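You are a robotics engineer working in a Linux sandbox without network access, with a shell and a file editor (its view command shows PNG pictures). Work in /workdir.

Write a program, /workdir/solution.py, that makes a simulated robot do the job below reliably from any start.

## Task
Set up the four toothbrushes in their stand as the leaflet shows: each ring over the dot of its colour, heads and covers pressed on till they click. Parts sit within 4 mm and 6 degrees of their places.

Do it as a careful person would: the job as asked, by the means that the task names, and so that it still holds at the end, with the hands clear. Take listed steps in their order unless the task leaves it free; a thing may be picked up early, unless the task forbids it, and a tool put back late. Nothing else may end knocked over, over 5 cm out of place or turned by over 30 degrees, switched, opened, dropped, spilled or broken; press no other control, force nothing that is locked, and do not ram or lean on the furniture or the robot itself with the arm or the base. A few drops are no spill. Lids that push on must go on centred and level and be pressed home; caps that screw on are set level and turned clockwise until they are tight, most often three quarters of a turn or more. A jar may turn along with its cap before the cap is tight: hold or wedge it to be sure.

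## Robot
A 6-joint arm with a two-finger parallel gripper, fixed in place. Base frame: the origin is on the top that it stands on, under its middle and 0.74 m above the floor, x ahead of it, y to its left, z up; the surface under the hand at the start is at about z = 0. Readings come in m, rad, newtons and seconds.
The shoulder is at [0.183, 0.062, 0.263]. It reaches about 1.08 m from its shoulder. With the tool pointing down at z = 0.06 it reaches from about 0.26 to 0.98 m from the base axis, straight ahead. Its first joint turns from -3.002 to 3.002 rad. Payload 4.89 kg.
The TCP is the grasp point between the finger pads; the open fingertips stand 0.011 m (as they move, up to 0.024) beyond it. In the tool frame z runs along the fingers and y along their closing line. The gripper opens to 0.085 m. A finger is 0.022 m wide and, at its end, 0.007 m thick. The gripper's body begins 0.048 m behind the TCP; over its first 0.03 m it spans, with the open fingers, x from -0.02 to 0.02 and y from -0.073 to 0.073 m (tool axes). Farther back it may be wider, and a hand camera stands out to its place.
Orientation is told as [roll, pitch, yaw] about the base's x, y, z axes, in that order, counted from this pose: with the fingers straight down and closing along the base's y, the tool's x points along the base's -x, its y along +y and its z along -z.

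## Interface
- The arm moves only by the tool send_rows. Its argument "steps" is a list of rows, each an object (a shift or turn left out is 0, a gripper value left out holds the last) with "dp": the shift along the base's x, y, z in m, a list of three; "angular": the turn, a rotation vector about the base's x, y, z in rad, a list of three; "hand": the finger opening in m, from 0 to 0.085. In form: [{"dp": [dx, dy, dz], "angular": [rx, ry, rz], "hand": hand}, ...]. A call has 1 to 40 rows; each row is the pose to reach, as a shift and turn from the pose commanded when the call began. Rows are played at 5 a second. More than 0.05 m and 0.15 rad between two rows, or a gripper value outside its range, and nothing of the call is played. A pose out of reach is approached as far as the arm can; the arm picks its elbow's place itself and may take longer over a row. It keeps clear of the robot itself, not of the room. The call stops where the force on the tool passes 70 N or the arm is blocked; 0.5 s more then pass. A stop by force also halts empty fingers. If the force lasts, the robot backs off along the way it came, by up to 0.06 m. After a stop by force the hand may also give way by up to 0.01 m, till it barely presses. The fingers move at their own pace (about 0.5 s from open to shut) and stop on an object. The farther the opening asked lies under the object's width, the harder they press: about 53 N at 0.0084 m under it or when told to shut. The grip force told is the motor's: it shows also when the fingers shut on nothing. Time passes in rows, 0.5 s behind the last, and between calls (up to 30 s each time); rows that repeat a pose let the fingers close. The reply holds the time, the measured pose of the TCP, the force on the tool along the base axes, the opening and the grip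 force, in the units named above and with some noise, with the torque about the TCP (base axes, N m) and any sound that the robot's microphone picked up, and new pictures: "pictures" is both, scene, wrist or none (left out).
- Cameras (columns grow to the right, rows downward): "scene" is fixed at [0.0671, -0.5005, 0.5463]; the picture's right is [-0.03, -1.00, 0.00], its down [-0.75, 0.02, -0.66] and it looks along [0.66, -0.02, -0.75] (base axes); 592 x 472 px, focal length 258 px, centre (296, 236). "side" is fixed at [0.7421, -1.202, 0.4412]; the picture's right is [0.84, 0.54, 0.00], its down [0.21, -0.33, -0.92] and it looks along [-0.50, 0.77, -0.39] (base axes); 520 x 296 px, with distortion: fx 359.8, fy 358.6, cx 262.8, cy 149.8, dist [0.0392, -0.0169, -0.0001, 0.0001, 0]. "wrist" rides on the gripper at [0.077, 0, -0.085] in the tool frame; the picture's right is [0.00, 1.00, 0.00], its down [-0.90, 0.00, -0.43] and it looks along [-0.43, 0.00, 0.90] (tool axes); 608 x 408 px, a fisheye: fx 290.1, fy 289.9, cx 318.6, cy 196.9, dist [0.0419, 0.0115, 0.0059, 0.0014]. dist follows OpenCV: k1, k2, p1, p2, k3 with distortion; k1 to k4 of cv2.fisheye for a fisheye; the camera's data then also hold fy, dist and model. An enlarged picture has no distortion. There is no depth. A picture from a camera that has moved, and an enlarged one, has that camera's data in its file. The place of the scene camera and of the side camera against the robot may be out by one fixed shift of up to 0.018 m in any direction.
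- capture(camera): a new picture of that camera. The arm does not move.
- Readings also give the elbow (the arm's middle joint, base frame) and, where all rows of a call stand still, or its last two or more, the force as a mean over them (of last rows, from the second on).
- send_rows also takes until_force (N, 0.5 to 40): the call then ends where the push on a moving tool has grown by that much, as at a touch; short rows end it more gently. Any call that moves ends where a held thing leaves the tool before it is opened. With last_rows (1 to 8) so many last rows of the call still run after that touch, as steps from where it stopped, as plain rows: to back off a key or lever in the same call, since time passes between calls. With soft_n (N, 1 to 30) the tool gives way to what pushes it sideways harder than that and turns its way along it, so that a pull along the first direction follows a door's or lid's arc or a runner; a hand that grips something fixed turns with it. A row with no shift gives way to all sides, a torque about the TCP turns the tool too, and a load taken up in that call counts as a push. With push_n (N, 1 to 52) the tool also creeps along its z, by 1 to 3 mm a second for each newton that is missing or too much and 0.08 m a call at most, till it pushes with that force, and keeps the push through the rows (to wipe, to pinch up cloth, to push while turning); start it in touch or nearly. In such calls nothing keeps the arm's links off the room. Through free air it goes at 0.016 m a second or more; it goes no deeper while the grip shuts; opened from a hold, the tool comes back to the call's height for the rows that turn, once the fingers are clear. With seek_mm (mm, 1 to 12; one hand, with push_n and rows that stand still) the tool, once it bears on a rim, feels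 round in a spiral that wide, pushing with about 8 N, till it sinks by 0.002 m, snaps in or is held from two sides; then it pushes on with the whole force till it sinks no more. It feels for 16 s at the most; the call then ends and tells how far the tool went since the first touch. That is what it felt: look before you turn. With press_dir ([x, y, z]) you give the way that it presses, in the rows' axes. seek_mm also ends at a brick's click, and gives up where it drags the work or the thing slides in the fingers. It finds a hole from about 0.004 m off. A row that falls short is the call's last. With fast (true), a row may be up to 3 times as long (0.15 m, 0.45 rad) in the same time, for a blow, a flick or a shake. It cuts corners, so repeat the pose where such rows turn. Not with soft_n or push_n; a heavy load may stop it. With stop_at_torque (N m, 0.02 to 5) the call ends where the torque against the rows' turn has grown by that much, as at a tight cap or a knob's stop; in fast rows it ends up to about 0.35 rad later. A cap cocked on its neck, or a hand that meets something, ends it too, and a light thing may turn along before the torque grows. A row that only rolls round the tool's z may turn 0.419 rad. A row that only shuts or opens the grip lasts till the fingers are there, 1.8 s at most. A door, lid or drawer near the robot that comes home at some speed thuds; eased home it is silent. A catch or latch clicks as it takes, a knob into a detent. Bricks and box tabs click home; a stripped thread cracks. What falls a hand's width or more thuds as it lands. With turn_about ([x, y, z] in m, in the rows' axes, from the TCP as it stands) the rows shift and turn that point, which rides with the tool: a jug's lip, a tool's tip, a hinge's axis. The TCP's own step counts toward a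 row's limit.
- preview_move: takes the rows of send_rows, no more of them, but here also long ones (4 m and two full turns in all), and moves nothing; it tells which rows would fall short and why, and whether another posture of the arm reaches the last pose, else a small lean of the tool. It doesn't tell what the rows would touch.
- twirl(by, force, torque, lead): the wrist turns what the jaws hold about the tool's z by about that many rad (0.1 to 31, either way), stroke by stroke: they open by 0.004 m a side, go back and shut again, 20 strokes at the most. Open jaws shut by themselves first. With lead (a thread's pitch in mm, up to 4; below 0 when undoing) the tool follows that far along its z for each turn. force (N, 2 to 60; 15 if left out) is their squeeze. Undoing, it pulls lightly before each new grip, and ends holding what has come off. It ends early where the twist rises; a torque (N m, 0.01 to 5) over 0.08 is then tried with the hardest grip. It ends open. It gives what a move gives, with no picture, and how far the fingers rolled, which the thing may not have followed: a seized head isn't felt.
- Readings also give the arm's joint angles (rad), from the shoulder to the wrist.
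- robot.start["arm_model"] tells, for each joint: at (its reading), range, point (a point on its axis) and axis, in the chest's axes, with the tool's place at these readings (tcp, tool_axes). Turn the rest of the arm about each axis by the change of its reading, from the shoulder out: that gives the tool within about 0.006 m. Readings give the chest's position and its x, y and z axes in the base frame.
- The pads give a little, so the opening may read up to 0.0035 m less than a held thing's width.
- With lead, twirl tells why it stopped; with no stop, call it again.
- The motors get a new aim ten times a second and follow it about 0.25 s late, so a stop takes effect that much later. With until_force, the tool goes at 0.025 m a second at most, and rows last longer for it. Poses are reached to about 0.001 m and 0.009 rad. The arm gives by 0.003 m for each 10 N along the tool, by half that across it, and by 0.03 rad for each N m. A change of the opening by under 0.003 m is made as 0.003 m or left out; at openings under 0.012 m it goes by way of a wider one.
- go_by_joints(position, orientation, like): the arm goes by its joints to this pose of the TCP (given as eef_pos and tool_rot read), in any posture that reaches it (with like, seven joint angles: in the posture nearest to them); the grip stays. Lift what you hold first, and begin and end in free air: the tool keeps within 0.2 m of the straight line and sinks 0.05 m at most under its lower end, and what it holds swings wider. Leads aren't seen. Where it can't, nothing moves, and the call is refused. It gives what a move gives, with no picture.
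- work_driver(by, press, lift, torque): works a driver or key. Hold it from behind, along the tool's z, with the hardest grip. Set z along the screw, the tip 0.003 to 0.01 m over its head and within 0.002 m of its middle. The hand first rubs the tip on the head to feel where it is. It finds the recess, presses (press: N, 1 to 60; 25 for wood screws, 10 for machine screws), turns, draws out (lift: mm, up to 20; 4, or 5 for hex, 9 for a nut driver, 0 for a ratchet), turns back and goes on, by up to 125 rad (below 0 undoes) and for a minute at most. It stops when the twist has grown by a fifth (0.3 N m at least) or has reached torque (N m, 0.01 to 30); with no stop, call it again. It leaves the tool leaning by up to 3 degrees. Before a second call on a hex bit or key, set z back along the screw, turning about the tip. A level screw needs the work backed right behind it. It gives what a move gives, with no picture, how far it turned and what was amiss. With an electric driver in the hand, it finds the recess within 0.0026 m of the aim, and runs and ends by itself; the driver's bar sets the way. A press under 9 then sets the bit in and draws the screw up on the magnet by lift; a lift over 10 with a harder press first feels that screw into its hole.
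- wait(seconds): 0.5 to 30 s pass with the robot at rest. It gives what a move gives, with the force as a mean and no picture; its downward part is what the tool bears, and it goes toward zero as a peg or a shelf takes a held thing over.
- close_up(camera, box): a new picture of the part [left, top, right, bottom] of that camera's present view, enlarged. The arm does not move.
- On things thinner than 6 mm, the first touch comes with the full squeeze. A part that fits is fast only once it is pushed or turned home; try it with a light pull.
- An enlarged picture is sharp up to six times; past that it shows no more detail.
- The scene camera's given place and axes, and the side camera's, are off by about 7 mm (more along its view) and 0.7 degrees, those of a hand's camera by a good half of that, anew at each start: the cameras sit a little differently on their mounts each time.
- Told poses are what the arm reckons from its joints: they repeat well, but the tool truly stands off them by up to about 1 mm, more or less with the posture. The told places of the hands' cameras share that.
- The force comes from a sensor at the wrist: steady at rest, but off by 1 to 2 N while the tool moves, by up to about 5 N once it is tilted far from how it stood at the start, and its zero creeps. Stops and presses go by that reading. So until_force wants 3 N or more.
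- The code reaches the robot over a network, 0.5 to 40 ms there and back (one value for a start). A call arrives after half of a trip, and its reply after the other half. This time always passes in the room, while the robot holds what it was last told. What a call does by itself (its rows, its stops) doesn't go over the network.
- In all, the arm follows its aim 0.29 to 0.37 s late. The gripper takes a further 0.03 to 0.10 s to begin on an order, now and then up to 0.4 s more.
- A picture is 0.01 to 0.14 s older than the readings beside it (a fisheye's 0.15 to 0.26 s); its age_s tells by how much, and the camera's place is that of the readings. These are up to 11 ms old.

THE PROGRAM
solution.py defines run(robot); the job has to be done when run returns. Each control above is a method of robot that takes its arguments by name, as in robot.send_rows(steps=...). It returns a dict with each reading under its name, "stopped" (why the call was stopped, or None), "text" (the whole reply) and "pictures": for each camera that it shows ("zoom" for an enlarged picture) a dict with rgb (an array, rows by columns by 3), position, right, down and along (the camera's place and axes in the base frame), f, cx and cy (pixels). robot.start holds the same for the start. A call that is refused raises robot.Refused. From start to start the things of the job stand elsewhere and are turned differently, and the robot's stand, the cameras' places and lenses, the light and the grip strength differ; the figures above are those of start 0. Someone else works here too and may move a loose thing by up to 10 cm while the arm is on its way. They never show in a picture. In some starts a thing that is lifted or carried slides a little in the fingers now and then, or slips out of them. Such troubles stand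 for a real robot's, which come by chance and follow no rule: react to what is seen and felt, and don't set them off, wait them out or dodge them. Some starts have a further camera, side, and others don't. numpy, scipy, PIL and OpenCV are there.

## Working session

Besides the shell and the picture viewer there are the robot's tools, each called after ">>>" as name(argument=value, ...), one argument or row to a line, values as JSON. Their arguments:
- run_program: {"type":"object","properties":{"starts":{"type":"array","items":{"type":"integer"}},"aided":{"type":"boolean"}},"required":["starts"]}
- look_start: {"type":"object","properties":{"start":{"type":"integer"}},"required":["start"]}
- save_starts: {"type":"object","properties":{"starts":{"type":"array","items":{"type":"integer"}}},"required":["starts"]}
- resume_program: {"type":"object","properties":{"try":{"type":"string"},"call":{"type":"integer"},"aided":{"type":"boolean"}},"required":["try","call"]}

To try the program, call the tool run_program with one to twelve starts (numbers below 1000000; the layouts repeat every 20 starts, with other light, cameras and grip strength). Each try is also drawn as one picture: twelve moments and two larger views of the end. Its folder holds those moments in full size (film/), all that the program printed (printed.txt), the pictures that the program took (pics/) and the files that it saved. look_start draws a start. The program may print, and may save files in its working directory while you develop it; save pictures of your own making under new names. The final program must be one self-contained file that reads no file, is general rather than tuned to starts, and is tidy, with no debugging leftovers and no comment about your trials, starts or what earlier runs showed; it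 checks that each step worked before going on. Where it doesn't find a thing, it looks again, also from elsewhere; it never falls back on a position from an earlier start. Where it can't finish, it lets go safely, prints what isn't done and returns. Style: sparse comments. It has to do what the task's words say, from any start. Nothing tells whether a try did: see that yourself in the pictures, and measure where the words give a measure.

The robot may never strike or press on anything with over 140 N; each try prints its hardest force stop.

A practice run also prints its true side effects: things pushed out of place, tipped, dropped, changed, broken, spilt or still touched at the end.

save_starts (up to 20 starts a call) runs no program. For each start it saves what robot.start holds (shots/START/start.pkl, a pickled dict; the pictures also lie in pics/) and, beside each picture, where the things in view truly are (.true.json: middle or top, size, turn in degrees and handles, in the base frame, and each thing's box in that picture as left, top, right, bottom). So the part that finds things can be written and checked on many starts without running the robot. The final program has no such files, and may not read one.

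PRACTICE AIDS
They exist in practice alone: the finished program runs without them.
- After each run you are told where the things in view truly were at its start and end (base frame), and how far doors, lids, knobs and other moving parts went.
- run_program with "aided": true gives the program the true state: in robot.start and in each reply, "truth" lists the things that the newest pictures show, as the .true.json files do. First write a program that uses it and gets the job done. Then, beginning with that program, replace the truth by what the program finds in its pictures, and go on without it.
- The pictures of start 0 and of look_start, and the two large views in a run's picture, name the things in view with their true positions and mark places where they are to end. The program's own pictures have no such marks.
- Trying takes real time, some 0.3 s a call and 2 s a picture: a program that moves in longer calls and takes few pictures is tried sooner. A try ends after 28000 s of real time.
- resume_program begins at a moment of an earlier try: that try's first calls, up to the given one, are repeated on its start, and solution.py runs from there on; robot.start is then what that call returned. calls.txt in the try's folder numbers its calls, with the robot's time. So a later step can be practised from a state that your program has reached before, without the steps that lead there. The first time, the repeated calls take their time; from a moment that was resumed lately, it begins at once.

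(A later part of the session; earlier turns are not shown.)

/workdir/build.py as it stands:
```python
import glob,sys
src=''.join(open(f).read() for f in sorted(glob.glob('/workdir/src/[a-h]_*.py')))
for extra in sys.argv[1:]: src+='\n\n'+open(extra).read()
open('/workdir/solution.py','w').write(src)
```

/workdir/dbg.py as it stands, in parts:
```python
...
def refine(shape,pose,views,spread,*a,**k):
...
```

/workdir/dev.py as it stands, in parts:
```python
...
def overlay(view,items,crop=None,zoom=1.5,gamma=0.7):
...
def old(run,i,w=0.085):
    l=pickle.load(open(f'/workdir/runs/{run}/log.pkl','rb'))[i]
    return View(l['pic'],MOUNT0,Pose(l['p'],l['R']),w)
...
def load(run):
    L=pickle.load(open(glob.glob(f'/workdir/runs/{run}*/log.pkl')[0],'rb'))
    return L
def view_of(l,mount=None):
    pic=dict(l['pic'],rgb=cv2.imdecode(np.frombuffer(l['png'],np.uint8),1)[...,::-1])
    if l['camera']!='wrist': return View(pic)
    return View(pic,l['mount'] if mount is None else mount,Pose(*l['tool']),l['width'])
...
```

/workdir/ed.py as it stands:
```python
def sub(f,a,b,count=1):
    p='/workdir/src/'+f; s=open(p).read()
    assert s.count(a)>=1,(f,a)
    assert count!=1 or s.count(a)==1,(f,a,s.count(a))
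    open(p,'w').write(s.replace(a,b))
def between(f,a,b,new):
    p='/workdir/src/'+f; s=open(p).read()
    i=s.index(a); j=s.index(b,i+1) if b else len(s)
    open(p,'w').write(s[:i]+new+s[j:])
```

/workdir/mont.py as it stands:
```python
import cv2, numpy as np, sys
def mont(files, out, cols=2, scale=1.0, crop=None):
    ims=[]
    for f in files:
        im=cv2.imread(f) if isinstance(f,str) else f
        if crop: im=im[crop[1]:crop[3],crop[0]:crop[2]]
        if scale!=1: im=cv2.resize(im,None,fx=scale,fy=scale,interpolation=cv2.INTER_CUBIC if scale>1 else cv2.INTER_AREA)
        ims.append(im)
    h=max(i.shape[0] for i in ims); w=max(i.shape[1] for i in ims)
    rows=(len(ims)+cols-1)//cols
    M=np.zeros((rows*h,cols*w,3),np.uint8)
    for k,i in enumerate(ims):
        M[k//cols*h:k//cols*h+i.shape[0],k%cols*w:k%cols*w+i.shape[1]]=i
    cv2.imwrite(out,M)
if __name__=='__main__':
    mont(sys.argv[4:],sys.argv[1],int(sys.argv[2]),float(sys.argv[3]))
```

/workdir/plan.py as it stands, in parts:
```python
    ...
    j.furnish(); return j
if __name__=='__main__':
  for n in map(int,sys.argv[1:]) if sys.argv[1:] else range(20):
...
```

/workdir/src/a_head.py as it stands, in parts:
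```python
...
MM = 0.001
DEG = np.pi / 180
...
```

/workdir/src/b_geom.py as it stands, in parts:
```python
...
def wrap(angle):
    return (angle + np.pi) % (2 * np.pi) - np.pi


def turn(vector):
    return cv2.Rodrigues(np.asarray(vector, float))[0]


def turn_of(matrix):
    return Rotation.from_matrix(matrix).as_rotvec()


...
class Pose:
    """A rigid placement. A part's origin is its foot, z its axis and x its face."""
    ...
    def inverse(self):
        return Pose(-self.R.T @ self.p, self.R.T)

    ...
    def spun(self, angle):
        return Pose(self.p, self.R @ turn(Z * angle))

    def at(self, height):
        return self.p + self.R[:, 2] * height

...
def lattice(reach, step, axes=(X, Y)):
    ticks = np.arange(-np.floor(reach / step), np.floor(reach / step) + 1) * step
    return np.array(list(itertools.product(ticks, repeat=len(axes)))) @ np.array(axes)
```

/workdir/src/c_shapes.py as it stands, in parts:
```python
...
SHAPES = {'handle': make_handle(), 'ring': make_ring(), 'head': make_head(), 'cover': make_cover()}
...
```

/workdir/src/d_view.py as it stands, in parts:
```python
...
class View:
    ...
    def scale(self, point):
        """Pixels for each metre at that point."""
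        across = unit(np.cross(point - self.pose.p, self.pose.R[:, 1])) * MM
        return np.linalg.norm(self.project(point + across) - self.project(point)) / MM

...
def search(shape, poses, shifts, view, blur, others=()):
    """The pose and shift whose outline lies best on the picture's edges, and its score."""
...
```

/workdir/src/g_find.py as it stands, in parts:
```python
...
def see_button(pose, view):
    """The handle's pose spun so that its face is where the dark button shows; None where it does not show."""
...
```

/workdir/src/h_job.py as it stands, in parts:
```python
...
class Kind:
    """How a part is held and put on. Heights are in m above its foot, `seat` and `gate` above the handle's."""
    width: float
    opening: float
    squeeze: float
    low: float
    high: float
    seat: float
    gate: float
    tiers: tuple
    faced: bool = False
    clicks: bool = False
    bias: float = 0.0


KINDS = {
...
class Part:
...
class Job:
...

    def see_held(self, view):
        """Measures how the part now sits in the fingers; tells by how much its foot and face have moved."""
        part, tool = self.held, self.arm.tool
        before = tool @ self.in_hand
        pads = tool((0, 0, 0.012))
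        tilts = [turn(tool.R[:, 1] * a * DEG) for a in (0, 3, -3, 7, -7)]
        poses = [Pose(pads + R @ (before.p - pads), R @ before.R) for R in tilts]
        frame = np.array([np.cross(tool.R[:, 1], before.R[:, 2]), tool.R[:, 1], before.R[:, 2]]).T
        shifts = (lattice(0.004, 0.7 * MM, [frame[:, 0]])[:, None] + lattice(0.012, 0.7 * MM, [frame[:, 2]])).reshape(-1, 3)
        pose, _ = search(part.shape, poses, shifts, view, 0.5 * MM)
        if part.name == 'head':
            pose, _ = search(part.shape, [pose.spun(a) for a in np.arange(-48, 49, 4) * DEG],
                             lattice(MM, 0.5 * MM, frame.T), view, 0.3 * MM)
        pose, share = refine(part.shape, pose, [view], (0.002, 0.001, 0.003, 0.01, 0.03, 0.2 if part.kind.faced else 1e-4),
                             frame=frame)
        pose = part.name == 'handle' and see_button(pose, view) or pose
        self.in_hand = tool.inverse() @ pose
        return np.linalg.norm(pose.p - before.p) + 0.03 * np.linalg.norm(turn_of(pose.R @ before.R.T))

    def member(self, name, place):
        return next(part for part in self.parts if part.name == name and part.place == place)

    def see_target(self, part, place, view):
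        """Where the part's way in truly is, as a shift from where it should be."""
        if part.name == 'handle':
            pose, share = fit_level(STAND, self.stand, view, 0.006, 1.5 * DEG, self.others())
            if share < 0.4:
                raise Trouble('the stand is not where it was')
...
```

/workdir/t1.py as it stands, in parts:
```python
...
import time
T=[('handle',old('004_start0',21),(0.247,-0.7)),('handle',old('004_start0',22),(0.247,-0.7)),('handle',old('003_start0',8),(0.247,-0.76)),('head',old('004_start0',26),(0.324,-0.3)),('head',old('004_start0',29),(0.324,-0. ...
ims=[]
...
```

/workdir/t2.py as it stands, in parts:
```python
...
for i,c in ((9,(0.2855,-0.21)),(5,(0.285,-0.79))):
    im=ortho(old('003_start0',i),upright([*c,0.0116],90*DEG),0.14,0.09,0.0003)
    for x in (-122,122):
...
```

View /workdir/v/a.png

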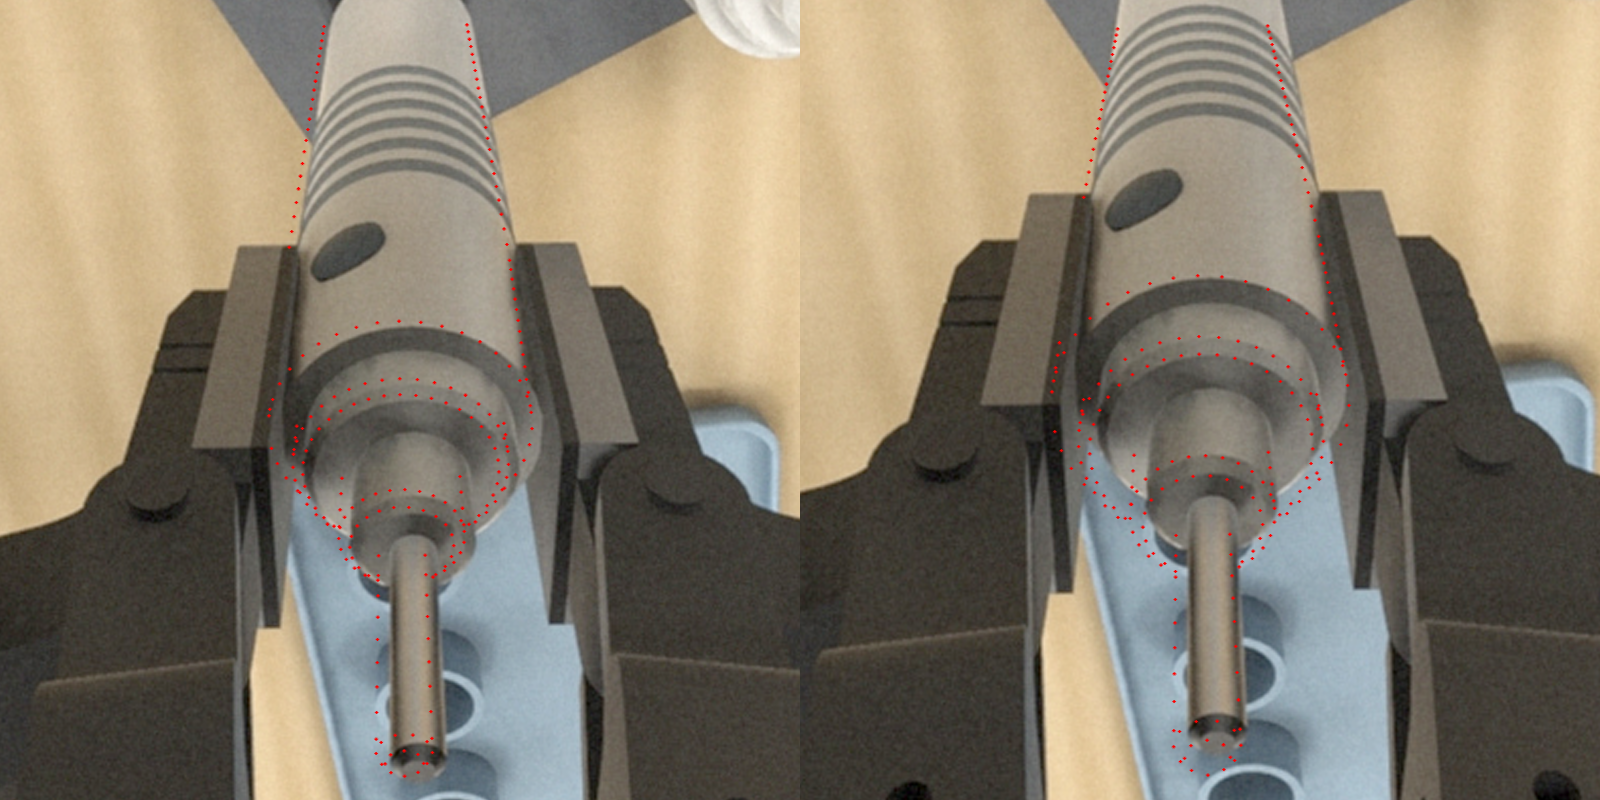

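```bash
cd /workdir && python3 - <<'E'
from ed import *
between('h_job.py','    def see_held','    def member','''    def see_held(self, view):
        """Measures how the part now sits in the fingers; tells by how much its foot and face have moved."""
        part, tool = self.held, self.arm.tool
        before = tool @ self.in_hand
        pads = tool((0, 0, 0.012))
        frame = np.array([np.cross(tool.R[:, 1], before.R[:, 2]), tool.R[:, 1], before.R[:, 2]]).T
        spread = (0.002, 0.001, 0.002, 0.01, 0.02, 0.2 if part.kind.faced else 1e-4)
        across = lattice(1.5 * MM, 0.5 * MM, frame.T[1:2])
        fits = []
        for tilt, reach, slide in ((0, 2, 0), (0, 4, 14), (3, 3, 8), (-3, 3, 8), (7, 3, 8), (-7, 3, 8), (12, 3, 8), (-12, 3, 8)):
            R = turn(tool.R[:, 1] * tilt * DEG)
            shifts = combine(across, lattice(reach * MM, 0.6 * MM, frame.T[:1]), lattice(slide * MM, 2 * MM, frame.T[2:]))
            pose, _ = search(part.shape, [Pose(pads + R @ (before.p - pads), R @ before.R)], shifts, view, 0.5 * MM)
            if part.name == 'head':
                pose, _ = search(part.shape, [pose.spun(a) for a in np.arange(-48, 49, 4) * DEG],
                                 lattice(MM, 0.5 * MM, frame.T), view, 0.3 * MM)
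            fits.append(refine(part.shape, pose, [view], spread, frame=frame))
            if fits[-1][1] > part.kind.sure:
                break
        pose, share = max(fits, key=lambda fit: fit[1])
        if share < 0.6 * part.kind.sure:
            return 0.0
        pose = part.name == 'handle' and see_button(pose, view) or pose
        self.in_hand = tool.inverse() @ pose
        return np.linalg.norm(pose.p - before.p) + 0.03 * np.linalg.norm(turn_of(pose.R @ before.R.T))

''')
sub('h_job.py','''    bias: float = 0.0
''','''    bias: float = 0.0
    sure: float = 0.52
''')
open('src/b_geom.py','a').write('''

def combine(*shifts):
    """Every sum of one shift from each list."""
    return sum(np.array(column) for column in zip(*itertools.product(*shifts)))
''')
E
cat > held.py <<'E'
from dev import *
import sys,time,types
def replay(run,ids=None,name=None):
    L=load(run)
    for i,l in enumerate(L):
        if not l['held'] or (ids and i not in ids) or (name and l['held'][0]!=name): continue
        v=view_of(l); j=Job.__new__(Job); j.arm=types.SimpleNamespace(tool=v.tool); j.held=Part(l['held'][0],None); j.in_hand=Pose(*l['held'][1:])
        t=time.time(); shares=[]
        g=globals(); old=g['refine']
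        def r(*a,**k): o=old(*a,**k); shares.append(round(o[1],2)); return o
        import dev; dev.refine=r; m=j.see_held(v); dev.refine=old
        pose=v.tool@j.in_hand; mid=pose.at(j.held.shape.length/2); T=[x for x in l['truth'] or [] if j.held.name in x['name']]
        e=''
        if T: x=min(T,key=lambda x:np.linalg.norm(x['centre']-mid)); e='err %s yaw %.1f tilt %s/%.1f'%((mid-x['centre'])*1000,wrap(pose.yaw+np.pi/2-x['yaw']*DEG)/DEG,x['tilt'],pose.tilt/DEG)
        print(i,j.held.name,'moved %.1f'%(m*1000),[float(s) for s in shares],e,'%.1fs'%(time.time()-t))
if __name__=='__main__': replay(sys.argv[1],name=sys.argv[2] if sys.argv[2:] else None)
E
python3 held.py 016; python3 held.py 015;  python3 build.py dbg.py && python3 -c "import solution"
```

```text
11 handle moved 1.2 [0.67] err [-0.57  1.01 -0.29] yaw 0.7 tilt 1/0.8 0.1s
12 handle moved 0.7 [0.59] err [-0.44  0.15 -0.78] yaw 0.6 tilt 0/0.2 0.1s
15 handle moved 0.8 [0.68] err [ 0.06  1.12 -0.62] yaw 0.7 tilt 1/0.6 0.1s
16 handle moved 0.3 [0.61] err [ 0.06  0.86 -0.61] yaw 0.6 tilt 0/0.4 0.1s
19 handle moved 0.8 [0.65] err [ 0.02  0.35 -0.2 ] yaw 0.8 tilt 0/0.3 0.1s
20 handle moved 6.7 [0.33, 0.48, 0.68] err [0.06 1.27 0.19] yaw 0.0 tilt 3/3.0 0.2s
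21 handle moved 0.4 [0.69] err [-0.43  0.51 -0.32] yaw 0.6 tilt 0/0.0 0.1s
22 handle moved 0.5 [0.62] err [-0.29  1.07 -0.61] yaw 0.6 tilt 0/0.0 0.1s
25 handle moved 1.2 [0.64] err [ 0.3   1.23 -0.37] yaw -0.4 tilt 0/0.1 0.1s
26 handle moved 16.6 [0.23, 0.38, 0.44, 0.3, 0.6] err [-0.06  0.43 -0.08] yaw 1.2 tilt 7/7.2 0.3s
27 handle moved 0.0 [0.27, 0.29, 0.28, 0.26, 0.28, 0.23, 0.14, 0.2] err [-0.65  1.68 16.81] yaw -0.2 tilt 10/0.0 0.5s
11 handle moved 0.9 [0.67] err [-0.75  0.47 -0.08] yaw -0.3 tilt 1/0.8 0.1s
12 handle moved 0.4 [0.62] err [-0.38  1.1  -0.61] yaw 0.5 tilt 0/0.2 0.1s
15 handle moved 1.0 [0.66] err [-0.55  0.68 -0.23] yaw 0.3 tilt 1/0.6 0.1s
16 handle moved 0.7 [0.6] err [-0.71  0.34 -0.62] yaw -0.1 tilt 0/0.3 0.1s
19 handle moved 0.9 [0.64] err [ 0.14  0.36 -0.12] yaw 0.3 tilt 0/0.2 0.1s
20 handle moved 0.8 [0.6] err [-0.42  0.48 -0.79] yaw -0.6 tilt 0/0.3 0.1s
23 handle moved 1.8 [0.63] err [0.23 0.66 0.16] yaw 1.2 tilt 0/0.3 0.1s
24 handle moved 0.4 [0.64] err [-0.31  0.54 -0.59] yaw 0.7 tilt 0/0.4 0.1s
28 ring moved 1.7 [0.74] err [-0.17  1.09  0.45] yaw -20.9 tilt 0/0.2 0.2s
31 ring moved 1.3 [0.7] err [ 0.11  0.47 -0.33] yaw -0.7 tilt 0/0.5 0.2s
34 ring moved 0.8 [0.61] err [-0.09  0.91  0.11] yaw -0.3 tilt 0/0.3 0.2s
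```

>>> run_program(
  starts=[0],
  aided=true,
)

```text
start 0: the program ran to its end; ended at 406 s after 281 calls; force stops 0; side effects: tb head1 is still touched; picture: runs/017_start0/film.png
truly, at the start (base frame, m): toothbrush stand middle [0.351, -0.481, 0.018], turned -157.0 degrees; toothbrush handle middle [0.247, -0.88, 0.078], turned 90.0 degrees; blue marker ring middle [0.409, -0.815, 0.004], turned 111.0 degrees; toothbrush handle middle [0.247, -0.82, 0.078], turned 90.0 degrees; pink marker ring middle [0.323, -0.88, 0.008], turned 90.0 degrees; toothbrush handle middle [0.247, -0.76, 0.078], turned 90.0 degrees; green marker ring middle [0.323, -0.7, 0.008], turned 90.0 degrees; toothbrush handle middle [0.247, -0.7, 0.078], turned 90.0 degrees; orange marker ring middle [0.348, -0.815, 0.008], turned -17.0 degrees; sonic brush head middle [0.324, -0.3, 0.037], turned 90.0 degrees; travel cover middle [0.247, -0.3, 0.047], turned 90.0 degrees; sonic brush head middle [0.324, -0.24, 0.037], turned 90.0 degrees; travel cover middle [0.247, -0.24, 0.047], turned 90.0 degrees; sonic brush head middle [0.324, -0.18, 0.037], turned 90.0 degrees; travel cover middle [0.247, -0.18, 0.047], turned 90.0 degrees; sonic brush head middle [0.324, -0.12, 0.037], turned 90.0 degrees
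truly, at the end (base frame, m): toothbrush stand middle [0.351, -0.481, 0.018], turned -157.0 degrees; toothbrush handle middle [0.267, -0.516, 0.082], turned -158.0 degrees; blue marker ring middle [0.434, -0.447, 0.13], turned -151.0 degrees; toothbrush handle middle [0.324, -0.492, 0.082], turned -158.0 degrees; pink marker ring middle [0.379, -0.47, 0.13], turned -178.0 degrees; toothbrush handle middle [0.379, -0.469, 0.082], turned -158.0 degrees; green marker ring middle [0.324, -0.492, 0.13], turned 142.0 degrees; toothbrush handle middle [0.435, -0.447, 0.082], turned -158.0 degrees; orange marker ring middle [0.268, -0.516, 0.13], turned 20.0 degrees; sonic brush head middle [0.434, -0.446, 0.168], turned -161.0 degrees; travel cover middle [0.247, -0.3, 0.047], turned 90.0 degrees; sonic brush head middle [0.38, -0.472, 0.189], turned -163.0 degrees; travel cover middle [0.247, -0.24, 0.047], turned 90.0 degrees; sonic brush head middle [0.324, -0.18, 0.037], turned 90.0 degrees; travel cover middle [0.247, -0.18, 0.047], turned 90.0 degrees; sonic brush head middle [0.324, -0.12, 0.037], turned 90.0 degrees
st recent call last):
  File "solution.py", line 1222, in run
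    try: _run(_Robot(robot))
         ~~~~^^^^^^^^^^^^^^^
  File "solution.py", line 1151, in run
    Job(robot).work()
    ~~~~~~~~~~~~~~~^^
  File "solution.py", line 1209, in g
    out=f(s,*a,**k)
  File "solution.py", line 1146, in work
    self.put(part, place)
    ~~~~~~~~^^^^^^^^^^^^^
  File "solution.py", line 1209, in g
    out=f(s,*a,**k)
  File "solution.py", line 1089, in put
    self.enter(part, goal, depth)
    ~~~~~~~~~~^^^^^^^^^^^^^^^^^^^
  File "solution.py", line 1209, in g
    out=f(s,*a,**k)
  File "solution.py", line 1119, in enter
    raise Trouble('it would not go in')
<run_path>.Trouble: it would not go in

real 580 s, cpu 23 s, pictures 47
```

```bash
cd /workdir && cut -c1-160 runs/017_start0/trace.txt | awk '/pick head/{f=1} f' | head -150
```

```text
138   > pick head
138    > plan_grip head
138     = grip [ 0.   0.  32.5] [180.   0.   0.]
139    . 11 rows [ 322.3 -298.   108.6] F [ 0.3 -0.3  0. ] w 24.5  
139    > locate head
140     picture 39
140     fit head [ 323.4 -299.6    4.4] yaw 3.6 tilt 0.0 share 0.41 | err [-0.6  0.4  0.4] yaw 3.6 (tilt 0)
140     = True
141    . 1 rows [ 323.5 -300.2  108.7] F [ 0.3 -0.2 -0.5] w 24.5  
142    . 16 rows [ 323.9 -299.7   37.4] F [0.4 0.  0.2] w 24.5  
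143    . 3 rows [ 323.9 -299.7   37.5] F [ 0.1 -0.1  0.4] w 13.2  
143   > put head 0
144    . 20 rows [ 434.1 -444.4  215.6] F [0. 0. 0.] w 13.2  
145    picture 40
145    > see_held 
145     fit head [ 434.6 -445.6  182. ] yaw 107.4 tilt 0.3 share 0.49 | err [-0.5  0.6 -0. ] yaw -0.6 (tilt 0)
145     fit head [ 435.1 -446.4  180.1] yaw 112.3 tilt 0.2 share 0.47 | err [ 0.2 -0.5 -1.9] yaw 4.3 (tilt 0)
145     fit head [ 435.9 -447.7  177.2] yaw 110.3 tilt 3.0 share 0.50 | err [ 1.5 -3.3 -4.9] yaw 2.3 (tilt 0)
145     fit head [ 434.4 -445.   183.2] yaw 101.3 tilt 2.3 share 0.40 | err [-1.1  2.2  1.2] yaw -6.7 (tilt 0)
145     fit head [ 433.  -441.4  179. ] yaw 106.6 tilt 7.3 share 0.34 | err [-0.5  0.7 -3.2] yaw -1.4 (tilt 0)
145     fit head [ 434.2 -447.1  190. ] yaw 101.6 tilt 7.1 share 0.26 | err [-2.4  2.6  7.8] yaw -6.4 (tilt 0)
145     fit head [ 431.6 -438.   178.9] yaw 96.1 tilt 12.4 share 0.27 | err [-0.6  1.5 -3.8] yaw -11.9 (tilt 0)
145     fit head [ 435.7 -450.9  187.2] yaw 103.4 tilt 11.5 share 0.37 | err [-1.6  1.3  4.6] yaw -4.6 (tilt 0)
145     = 0.0081
145    > see_target head 0 
145     fit handle [ 434.6 -445.7    7.9] yaw 112.6 tilt 0.1 share 0.63 | err [-0.5  1.3 -0.6] yaw 0.6 (tilt 0)
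145     = [ 0.  -0.5  0. ]
146    . 6 rows [ 430.5 -440.5  221.3] F [ 0.4  0.  -0.2] w 13.2  
147    picture 41
147    > see_held 
147     fit head [ 433.6 -446.1  183.2] yaw 112.7 tilt 0.3 share 0.49 | err [ 1.6 -3.9 -4.8] yaw 2.7 (tilt 3)
147     fit head [ 433.6 -446.1  183.2] yaw 112.7 tilt 0.3 share 0.49 | err [ 1.6 -3.9 -4.8] yaw 2.7 (tilt 3)
147     fit head [ 434.2 -447.6  180.5] yaw 99.1 tilt 2.7 share 0.39 | err [ 3.1 -6.9 -7.6] yaw -10.9 (tilt 3)
147     fit head [ 432.6 -444.5  186.5] yaw 113.9 tilt 3.3 share 0.46 | err [-0.  -0.7 -1.6] yaw 3.9 (tilt 3)
147     fit head [ 434.  -447.1  181. ] yaw 114.8 tilt 6.5 share 0.39 | err [ 3.9 -8.3 -7.3] yaw 4.8 (tilt 3)
147     fit head [ 435.7 -450.9  185.9] yaw 108.8 tilt 7.1 share 0.36 | err [ 2.  -5.2 -2.4] yaw -1.2 (tilt 3)
147     fit head [ 431.2 -441.   176.3] yaw 107.0 tilt 12.0 share 0.29 | err [  2.   -5.3 -12.4] yaw -3.0 (tilt 3)
147     fit head [ 436.  -451.6  188.6] yaw 112.5 tilt 11.9 share 0.39 | err [ 1.2 -3.4 -0.1] yaw 2.5 (tilt 3)
147     = 0.0006
147    > see_target head 0 
147     fit handle [ 434.7 -446.1    7.9] yaw 112.6 tilt 0.1 share 0.64 | err [-0.5  0.9 -0.6] yaw 0.6 (tilt 0)
147     = [ 0.  -0.9  0. ]
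147    > enter head 0.0180
148     . 3 rows [ 432.  -440.9  195.7] F [ 0.6  0.2 -0.3] w 13.2  
149     . 2 rows [ 430.9 -440.7  194.8] F [-0.3  0.3  0. ] w 13.2  
150     . 2 rows [ 430.7 -440.7  188.3] F [ 0.3 -0.1  0. ] w 13.2  
151     . 3 rows [ 430.9 -441.2  187.9] F [0.3 0.  0. ] w 13.2  stopped in row 3: the force on the tool changed by as much as was aske
152     . 1 rows [ 430.9 -441.   195.2] F [ 0.4 -0.4 -0.6] w 13.2  
153     . 2 rows [ 432.5 -440.7  195.1] F [ 0.  -0.1 -0.7] w 13.2  
154     . 2 rows [ 432.6 -439.7  189.1] F [ 0.4 -0.6 -0.1] w 13.2  
155     . 4 rows [ 432.8 -440.3  188.1] F [ 0.4 -0.4  0.6] w 13.2  stopped in row 4: the force on the tool changed by as much as was aske
156     . 1 rows [ 431.6 -440.2  195.5] F [ 0.3 -0.3 -0.1] w 13.2  
157     . 2 rows [ 432.5 -439.9  195.2] F [ 0.3 -0.3 -0.3] w 13.2  
158     . 2 rows [ 431.3 -440.3  195.3] F [ 0.6 -0.4 -0.7] w 13.2  
159     . 2 rows [ 431.3 -440.4  195.2] F [ 0.5 -0.1 -0.7] w 13.2  
160     . 2 rows [ 431.3 -440.3  188.7] F [ 0.2 -0.4  0.2] w 13.2  
161     . 4 rows [ 431.6 -440.9  188.1] F [0.3 0.  0.3] w 13.2  stopped in row 3: the force on the tool changed by as much as was aske
162     . 1 rows [ 431.7 -439.7  195.4] F [ 0.1  0.1 -0.8] w 13.2  
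163     . 2 rows [ 430.6 -439.3  195.2] F [ 0.7 -0.6 -0.3] w 13.2  
164     . 2 rows [ 430.6 -440.5  195. ] F [ 0.5 -0.3 -0.4] w 13.2  
165     . 2 rows [ 430.5 -439.3  195.1] F [ 0.6 -0.4 -0.4] w 13.2  
166     . 2 rows [ 430.6 -439.2  195. ] F [ 0.4 -0.3 -0.1] w 13.2  
167     . 2 rows [ 430.6 -439.1  188.6] F [ 0.  -0.3 -0.2] w 13.2  
168     . 4 rows [ 430.7 -439.6  188. ] F [ 0.  -0.2  0.4] w 13.2  stopped in row 3: the force on the tool changed by as much as was aske
169     . 1 rows [ 429.9 -439.1  195.1] F [ 0.2 -0.4 -1. ] w 13.2  
170     . 2 rows [ 430.9 -441.4  195.1] F [ 0.5  0.3 -1.1] w 13.2  
171     . 2 rows [ 430.  -440.   195.4] F [ 0.2 -0.2 -0.8] w 13.2  
172     . 2 rows [ 429.8 -441.5  195.1] F [ 0.2 -0.7 -0.6] w 13.2  
173     . 2 rows [ 430.  -440.   195.1] F [ 0.2 -0.2 -0.4] w 13.2  
174     . 2 rows [ 429.9 -440.1  189. ] F [ 0.2 -0.8 -0.5] w 13.2  
175     . 4 rows [ 430.2 -440.4  188.2] F [ 0.3 -0.3  0.5] w 13.2  stopped in row 3: the force on the tool changed by as much as was aske
176     . 1 rows [ 429.7 -440.4  195.4] F [-0.3  0.1 -0.8] w 13.2  
177     . 2 rows [ 430.8 -441.4  194.1] F [ 0.3  0.2 -1. ] w 13.2  
178     . 2 rows [ 430.9 -441.4  195.1] F [ 0.2  0.  -0.7] w 13.2  
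179     . 2 rows [ 430.8 -441.4  196.2] F [ 0.1  0.5 -1.3] w 13.2  
180     . 2 rows [ 430.9 -441.4  195. ] F [-0.2 -0.4 -0.4] w 13.2  
181     . 2 rows [ 430.9 -441.4  188.8] F [ 0.6  0.3 -0.4] w 13.2  
182     . 3 rows [ 431.1 -441.9  187.8] F [ 0.   0.  -0.5] w 13.2  stopped in row 3: the force on the tool changed by as much as was aske
183     . 1 rows [ 431.1 -440.6  195.1] F [ 0.3 -0.8 -0.5] w 13.2  
184     . 2 rows [ 431.1 -441.7  194.9] F [ 0.6  0.  -0.6] w 13.2  
185     . 2 rows [ 432.  -441.9  194.9] F [ 0.2  0.1 -0.7] w 13.2  
186     . 2 rows [ 432.1 -441.8  189.4] F [ 0.1 -0.9 -0.1] w 13.2  
187     . 3 rows [ 432.1 -442.   183.5] F [ 0.1 -0.5  0.3] w 13.2  
188    picture 42
188    > see_held 
188     fit head [ 435.2 -447.8  144.8] yaw 112.7 tilt 0.3 share 0.53 | err [ 2.4 -4.9 -5.2] yaw 2.7 (tilt 3)
188     = 0.0009
188    > press
189     . 2 rows [ 431.9 -442.1  182.6] F [ 0.5 -0.5  2.6] w 13.2  
190     . 2 rows [ 432.3 -442.4  181.6] F [ 0.2 -0.7  4.6] w 13.2  
191     . 2 rows [ 432.5 -442.9  180.6] F [-0.3 -0.5  7. ] w 13.2  
192     . 2 rows [ 432.7 -441.8  176.6] F [ 0.7 -0.6  2.7] w 13.2  
193     . 2 rows [ 432.4 -441.7  175.3] F [ 0.3 -0.9  3.4] w 13.2  
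194     . 2 rows [ 432.6 -442.2  175.2] F [ 0.5 -1.1  8.6] w 13.2  
195     . 2 rows [ 432.5 -442.5  174.7] F [ 0.2  0.  10.3] w 13.2  
196     . 2 rows [ 432.5 -443.   174.3] F [ 0.5  0.1 15.2] w 13.2  
197     . 2 rows [ 433.2 -442.8  173.7] F [-0.2  0.4 18.9] w 13.2  
198     . 2 rows [ 433.  -443.   173.2] F [-0.5  1.3 20.5] w 13.2  
199     . 2 rows [ 432.5 -443.   167.9] F [ 0.4  0.  15.7] w 13.2 snap 
200     . 2 rows [ 432.3 -442.1  168.5] F [ 0.1 -0.8  1. ] w 13.2  
200     = True
200    > release head 0
201     . 3 rows [ 432.3 -442.1  168.5] F [ 0.2 -0.5 -0.2] w 24.0  
202     . 5 rows [ 432.1 -442.3  241. ] F [ 0.6  0.1 -0.8] w 24.0  
202     > locate head
203      picture 43
203      fit head [ 433.5 -444.1  137. ] yaw 111.5 tilt 0.0 share 0.40 | err [-0.5  1.9  2. ] yaw 2.5 (tilt 0)
203      = True
203   > pick head
203    > plan_grip head
203     = grip [ 0.   0.  32.5] [180.   0.   0.]
204    . 19 rows [ 323.1 -238.6  108.6] F [ 0.3 -0.7 -0.6] w 24.0  
204    > locate head
205     picture 44
205     fit head [ 324.1 -239.8    4.4] yaw -1.2 tilt 0.0 share 0.48 | err [0.1 0.2 0.4] yaw -1.2 (tilt 0)
205     = True
206    . 1 rows [ 324.1 -240.1  108.8] F [ 0.   0.4 -0.5] w 24.0  
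207    . 16 rows [ 324.3 -239.8   36.8] F [ 0.  -0.3  0. ] w 24.0  
208    . 3 rows [ 324.3 -239.8   36.8] F [ 0.  -0.5  0. ] w 13.2  
208   > put head 1
209    . 21 rows [ 378.4 -468.   215.5] F [-0.2 -0.6 -0.2] w 13.2  
210    picture 45
210    > see_held 
210     fit head [ 379.4 -470.   181.9] yaw 115.7 tilt 0.4 share 0.45 | err [ 0.4  0.2 -0.1] yaw 1.7 (tilt 0)
210     fit head [ 379.4 -470.   181.8] yaw 115.7 tilt 0.3 share 0.43 | err [ 0.4  0.2 -0.2] yaw 1.7 (tilt 0)
210     fit head [ 380.4 -471.8  178. ] yaw 117.0 tilt 2.5 share 0.45 | err [ 2.  -3.2 -4.1] yaw 3.0 (tilt 0)
210     fit head [ 378.9 -469.1  184. ] yaw 120.4 tilt 2.9 share 0.45 | err [-0.7  2.4  2. ] yaw 6.4 (tilt 0)
210     fit head [ 378.  -466.9  179. ] yaw 118.4 tilt 6.4 share 0.39 | err [ 0.7 -0.2 -3.2] yaw 4.4 (tilt 0)
210     fit head [ 379.  -468.8  184.7] yaw 121.8 tilt 6.9 share 0.42 | err [-1.6  4.8  2.4] yaw 7.8 (tilt 0)
210     fit head [ 375.7 -461.2  180.3] yaw 118.2 tilt 12.0 share 0.28 | err [-0.4  2.6 -2.4] yaw 4.2 (tilt 0)
210     fit head [ 378.4 -469.8  192.2] yaw 116.8 tilt 12.1 share 0.30 | err [-3.4  6.5  9.5] yaw 2.8 (tilt 0)
210     = 0.0057
210    > see_target head 1 
210     fit handle [ 378.5 -468.9    7.9] yaw 112.6 tilt 0.1 share 0.61 | err [ 0.4  1.2 -0.6] yaw 0.6 (tilt 0)
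210     = [-0.6 -0.6  0. ]
211    . 5 rows [ 378.6 -468.1  214.1] F [ 0.1  0.1 -0.3] w 13.2  
212    picture 46
212    > see_held 
212     fit head [ 378.8 -468.   182.2] yaw 111.5 tilt 0.4 share 0.46 | err [-0.4  1.9  1.2] yaw 5.5 (tilt 3)
212     fit head [ 378.8 -468.   182.2] yaw 111.5 tilt 0.4 share 0.46 | err [-0.4  1.9  1.2] yaw 5.5 (tilt 3)
212     fit head [ 379.8 -469.7  178.1] yaw 91.7 tilt 3.6 share 0.45 | err [ 1.  -1.7 -3. ] yaw -14.3 (tilt 3)
212     fit head [ 378.4 -466.1  186. ] yaw 104.0 tilt 2.6 share 0.39 | err [-1.3  5.2  4.9] yaw -2.0 (tilt 3)
212     fit head [ 378.  -464.2  180.2] yaw 104.1 tilt 7.2 share 0.40 | err [-0.1  1.7 -1. ] yaw -1.9 (tilt 3)
212     fit head [ 379.6 -472.   184.9] yaw 101.4 tilt 6.3 share 0.39 | err [-0.6  1.5  3.7] yaw -4.6 (tilt 3)
212     fit head [ 378.8 -465.   176.5] yaw 94.0 tilt 12.0 share 0.31 | err [ 1.1 -1.7 -5.3] yaw -12.0 (tilt 3)
212     fit head [ 380.2 -474.9  188. ] yaw 101.1 tilt 11.7 share 0.32 | err [-0.8  1.5  6.3] yaw -4.9 (tilt 3)
212     = 0.0012
212    > see_target head 1 
212     fit handle [ 378.6 -469.2    7.9] yaw 112.7 tilt 0.1 share 0.61 | err [ 0.4  0.9 -0.6] yaw 0.7 (tilt 0)
212     = [-0.7 -0.9  0. ]
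```

```bash
cd /workdir && cat > t6.py <<'E'
from dev import *
L=load('017'); ims=[]
for i in (39,40,42):
    l=L[i]; v=view_of(l); ims.append(overlay(v,[],zoom=1.0)); print(v.scale(l['fits'][0][1])/1000)
for i in (39,40,42):
    l=L[i]; v=view_of(l); ims.append(overlay(v,[(SHAPES['head'],Pose(*l['fits'][0][1:3]))],608))
mont(ims,'v/a.png',3)
E
python3 t6.py
```

```text
8.220260786879361
5.684351421449173
7.246279084309222
```

View /workdir/v/a.png

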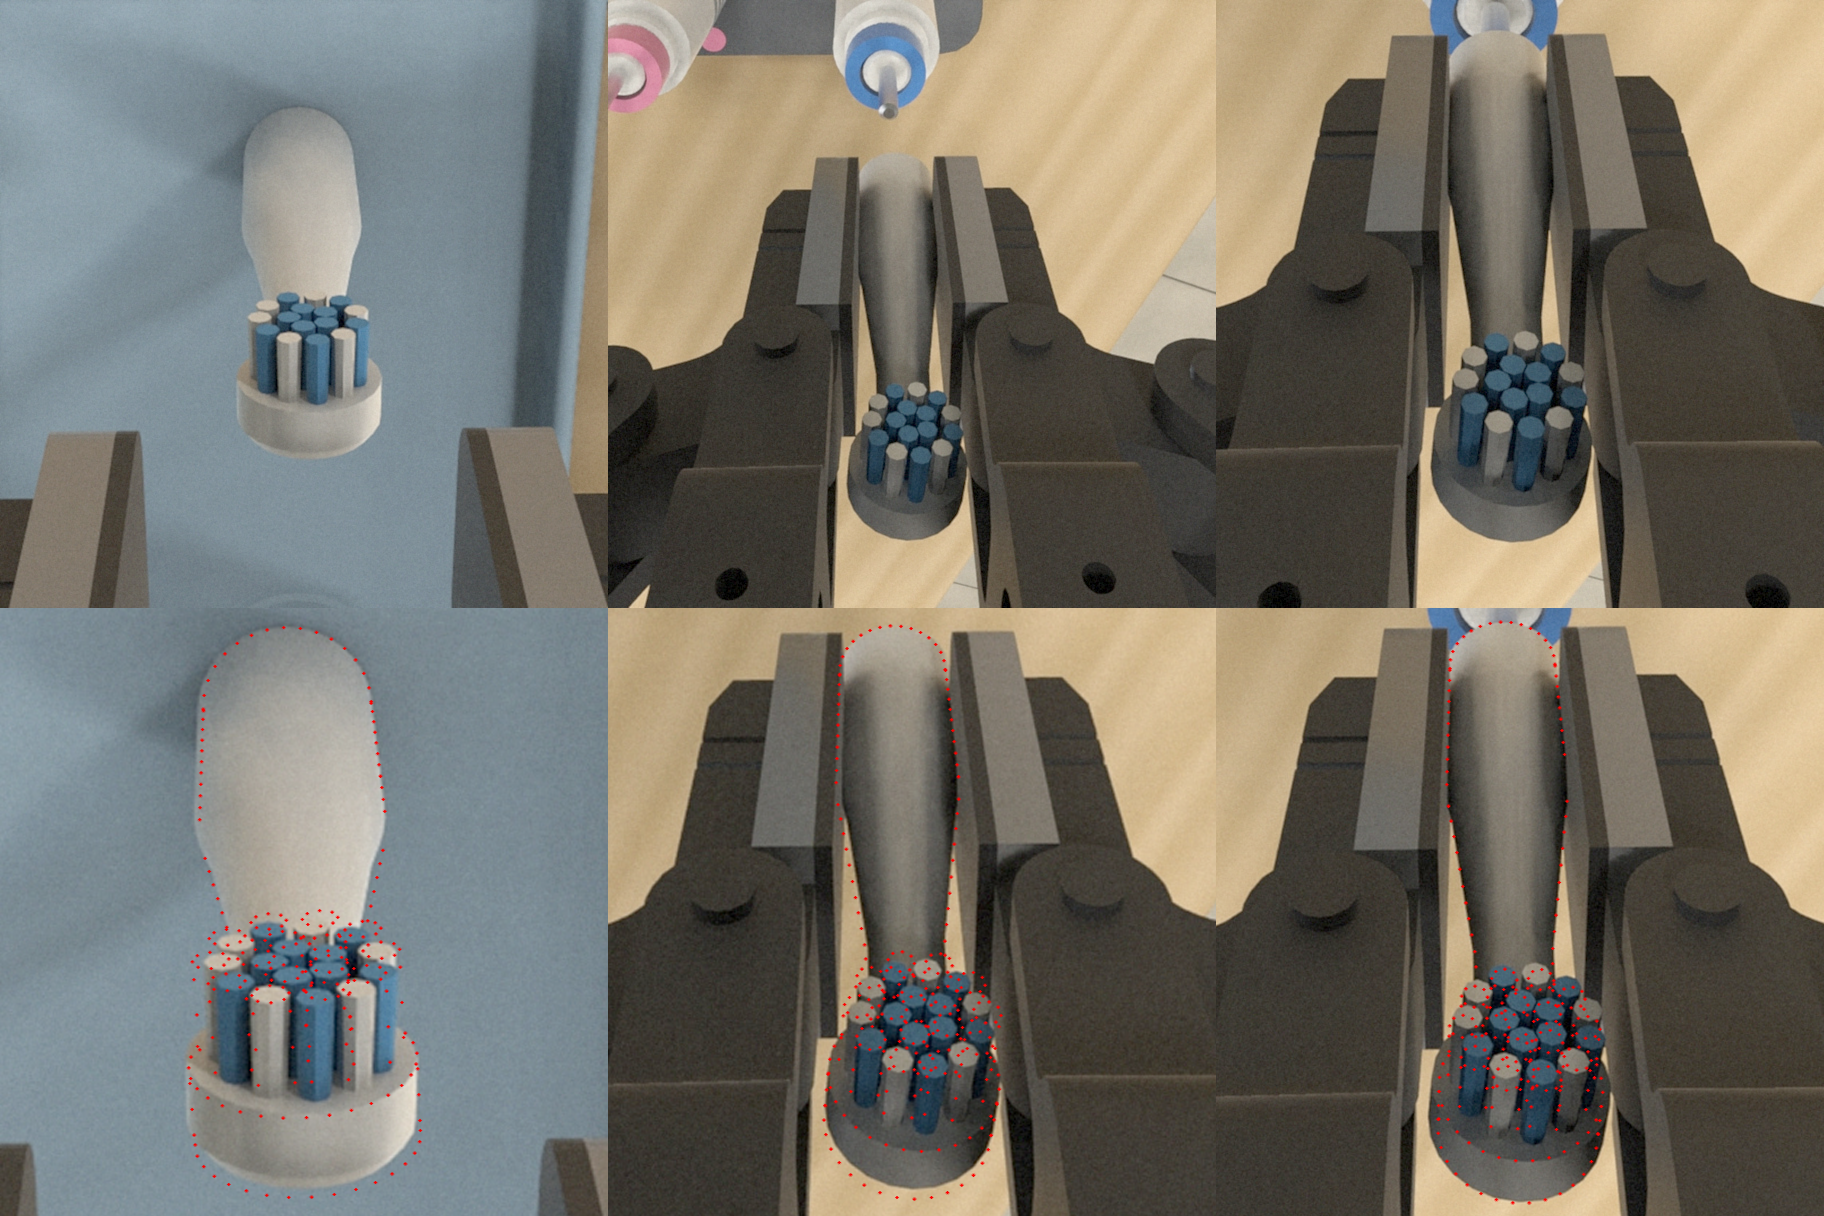

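```bash
cd /workdir && cat > t6.py <<'E'
from dev import *
ims=[]
for run in ('003_start0','004_start0','005_start0','006_start0'):
    L=pickle.load(open(f'runs/{run}/log.pkl','rb')); print(run,len(L),list(L[0].keys()))
    for i,l in enumerate(L):
        im=cv2.resize(l['pic']['rgb'][...,::-1],(180,180)).copy(); cv2.putText(im,f'{run[2]}:{i}',(3,15),0,0.55,(0,255,0),2); ims.append(im)
print(len(ims)); mont(ims,'v/a.png',11)
E
python3 t6.py
```

```text
003_start0 15 ['pic', 'p', 'R', 'box']
004_start0 31 ['pic', 'p', 'R', 'box']
005_start0 7 ['pic', 'p', 'R', 'box']
006_start0 21 ['pic', 'p', 'R', 'box']
74
```

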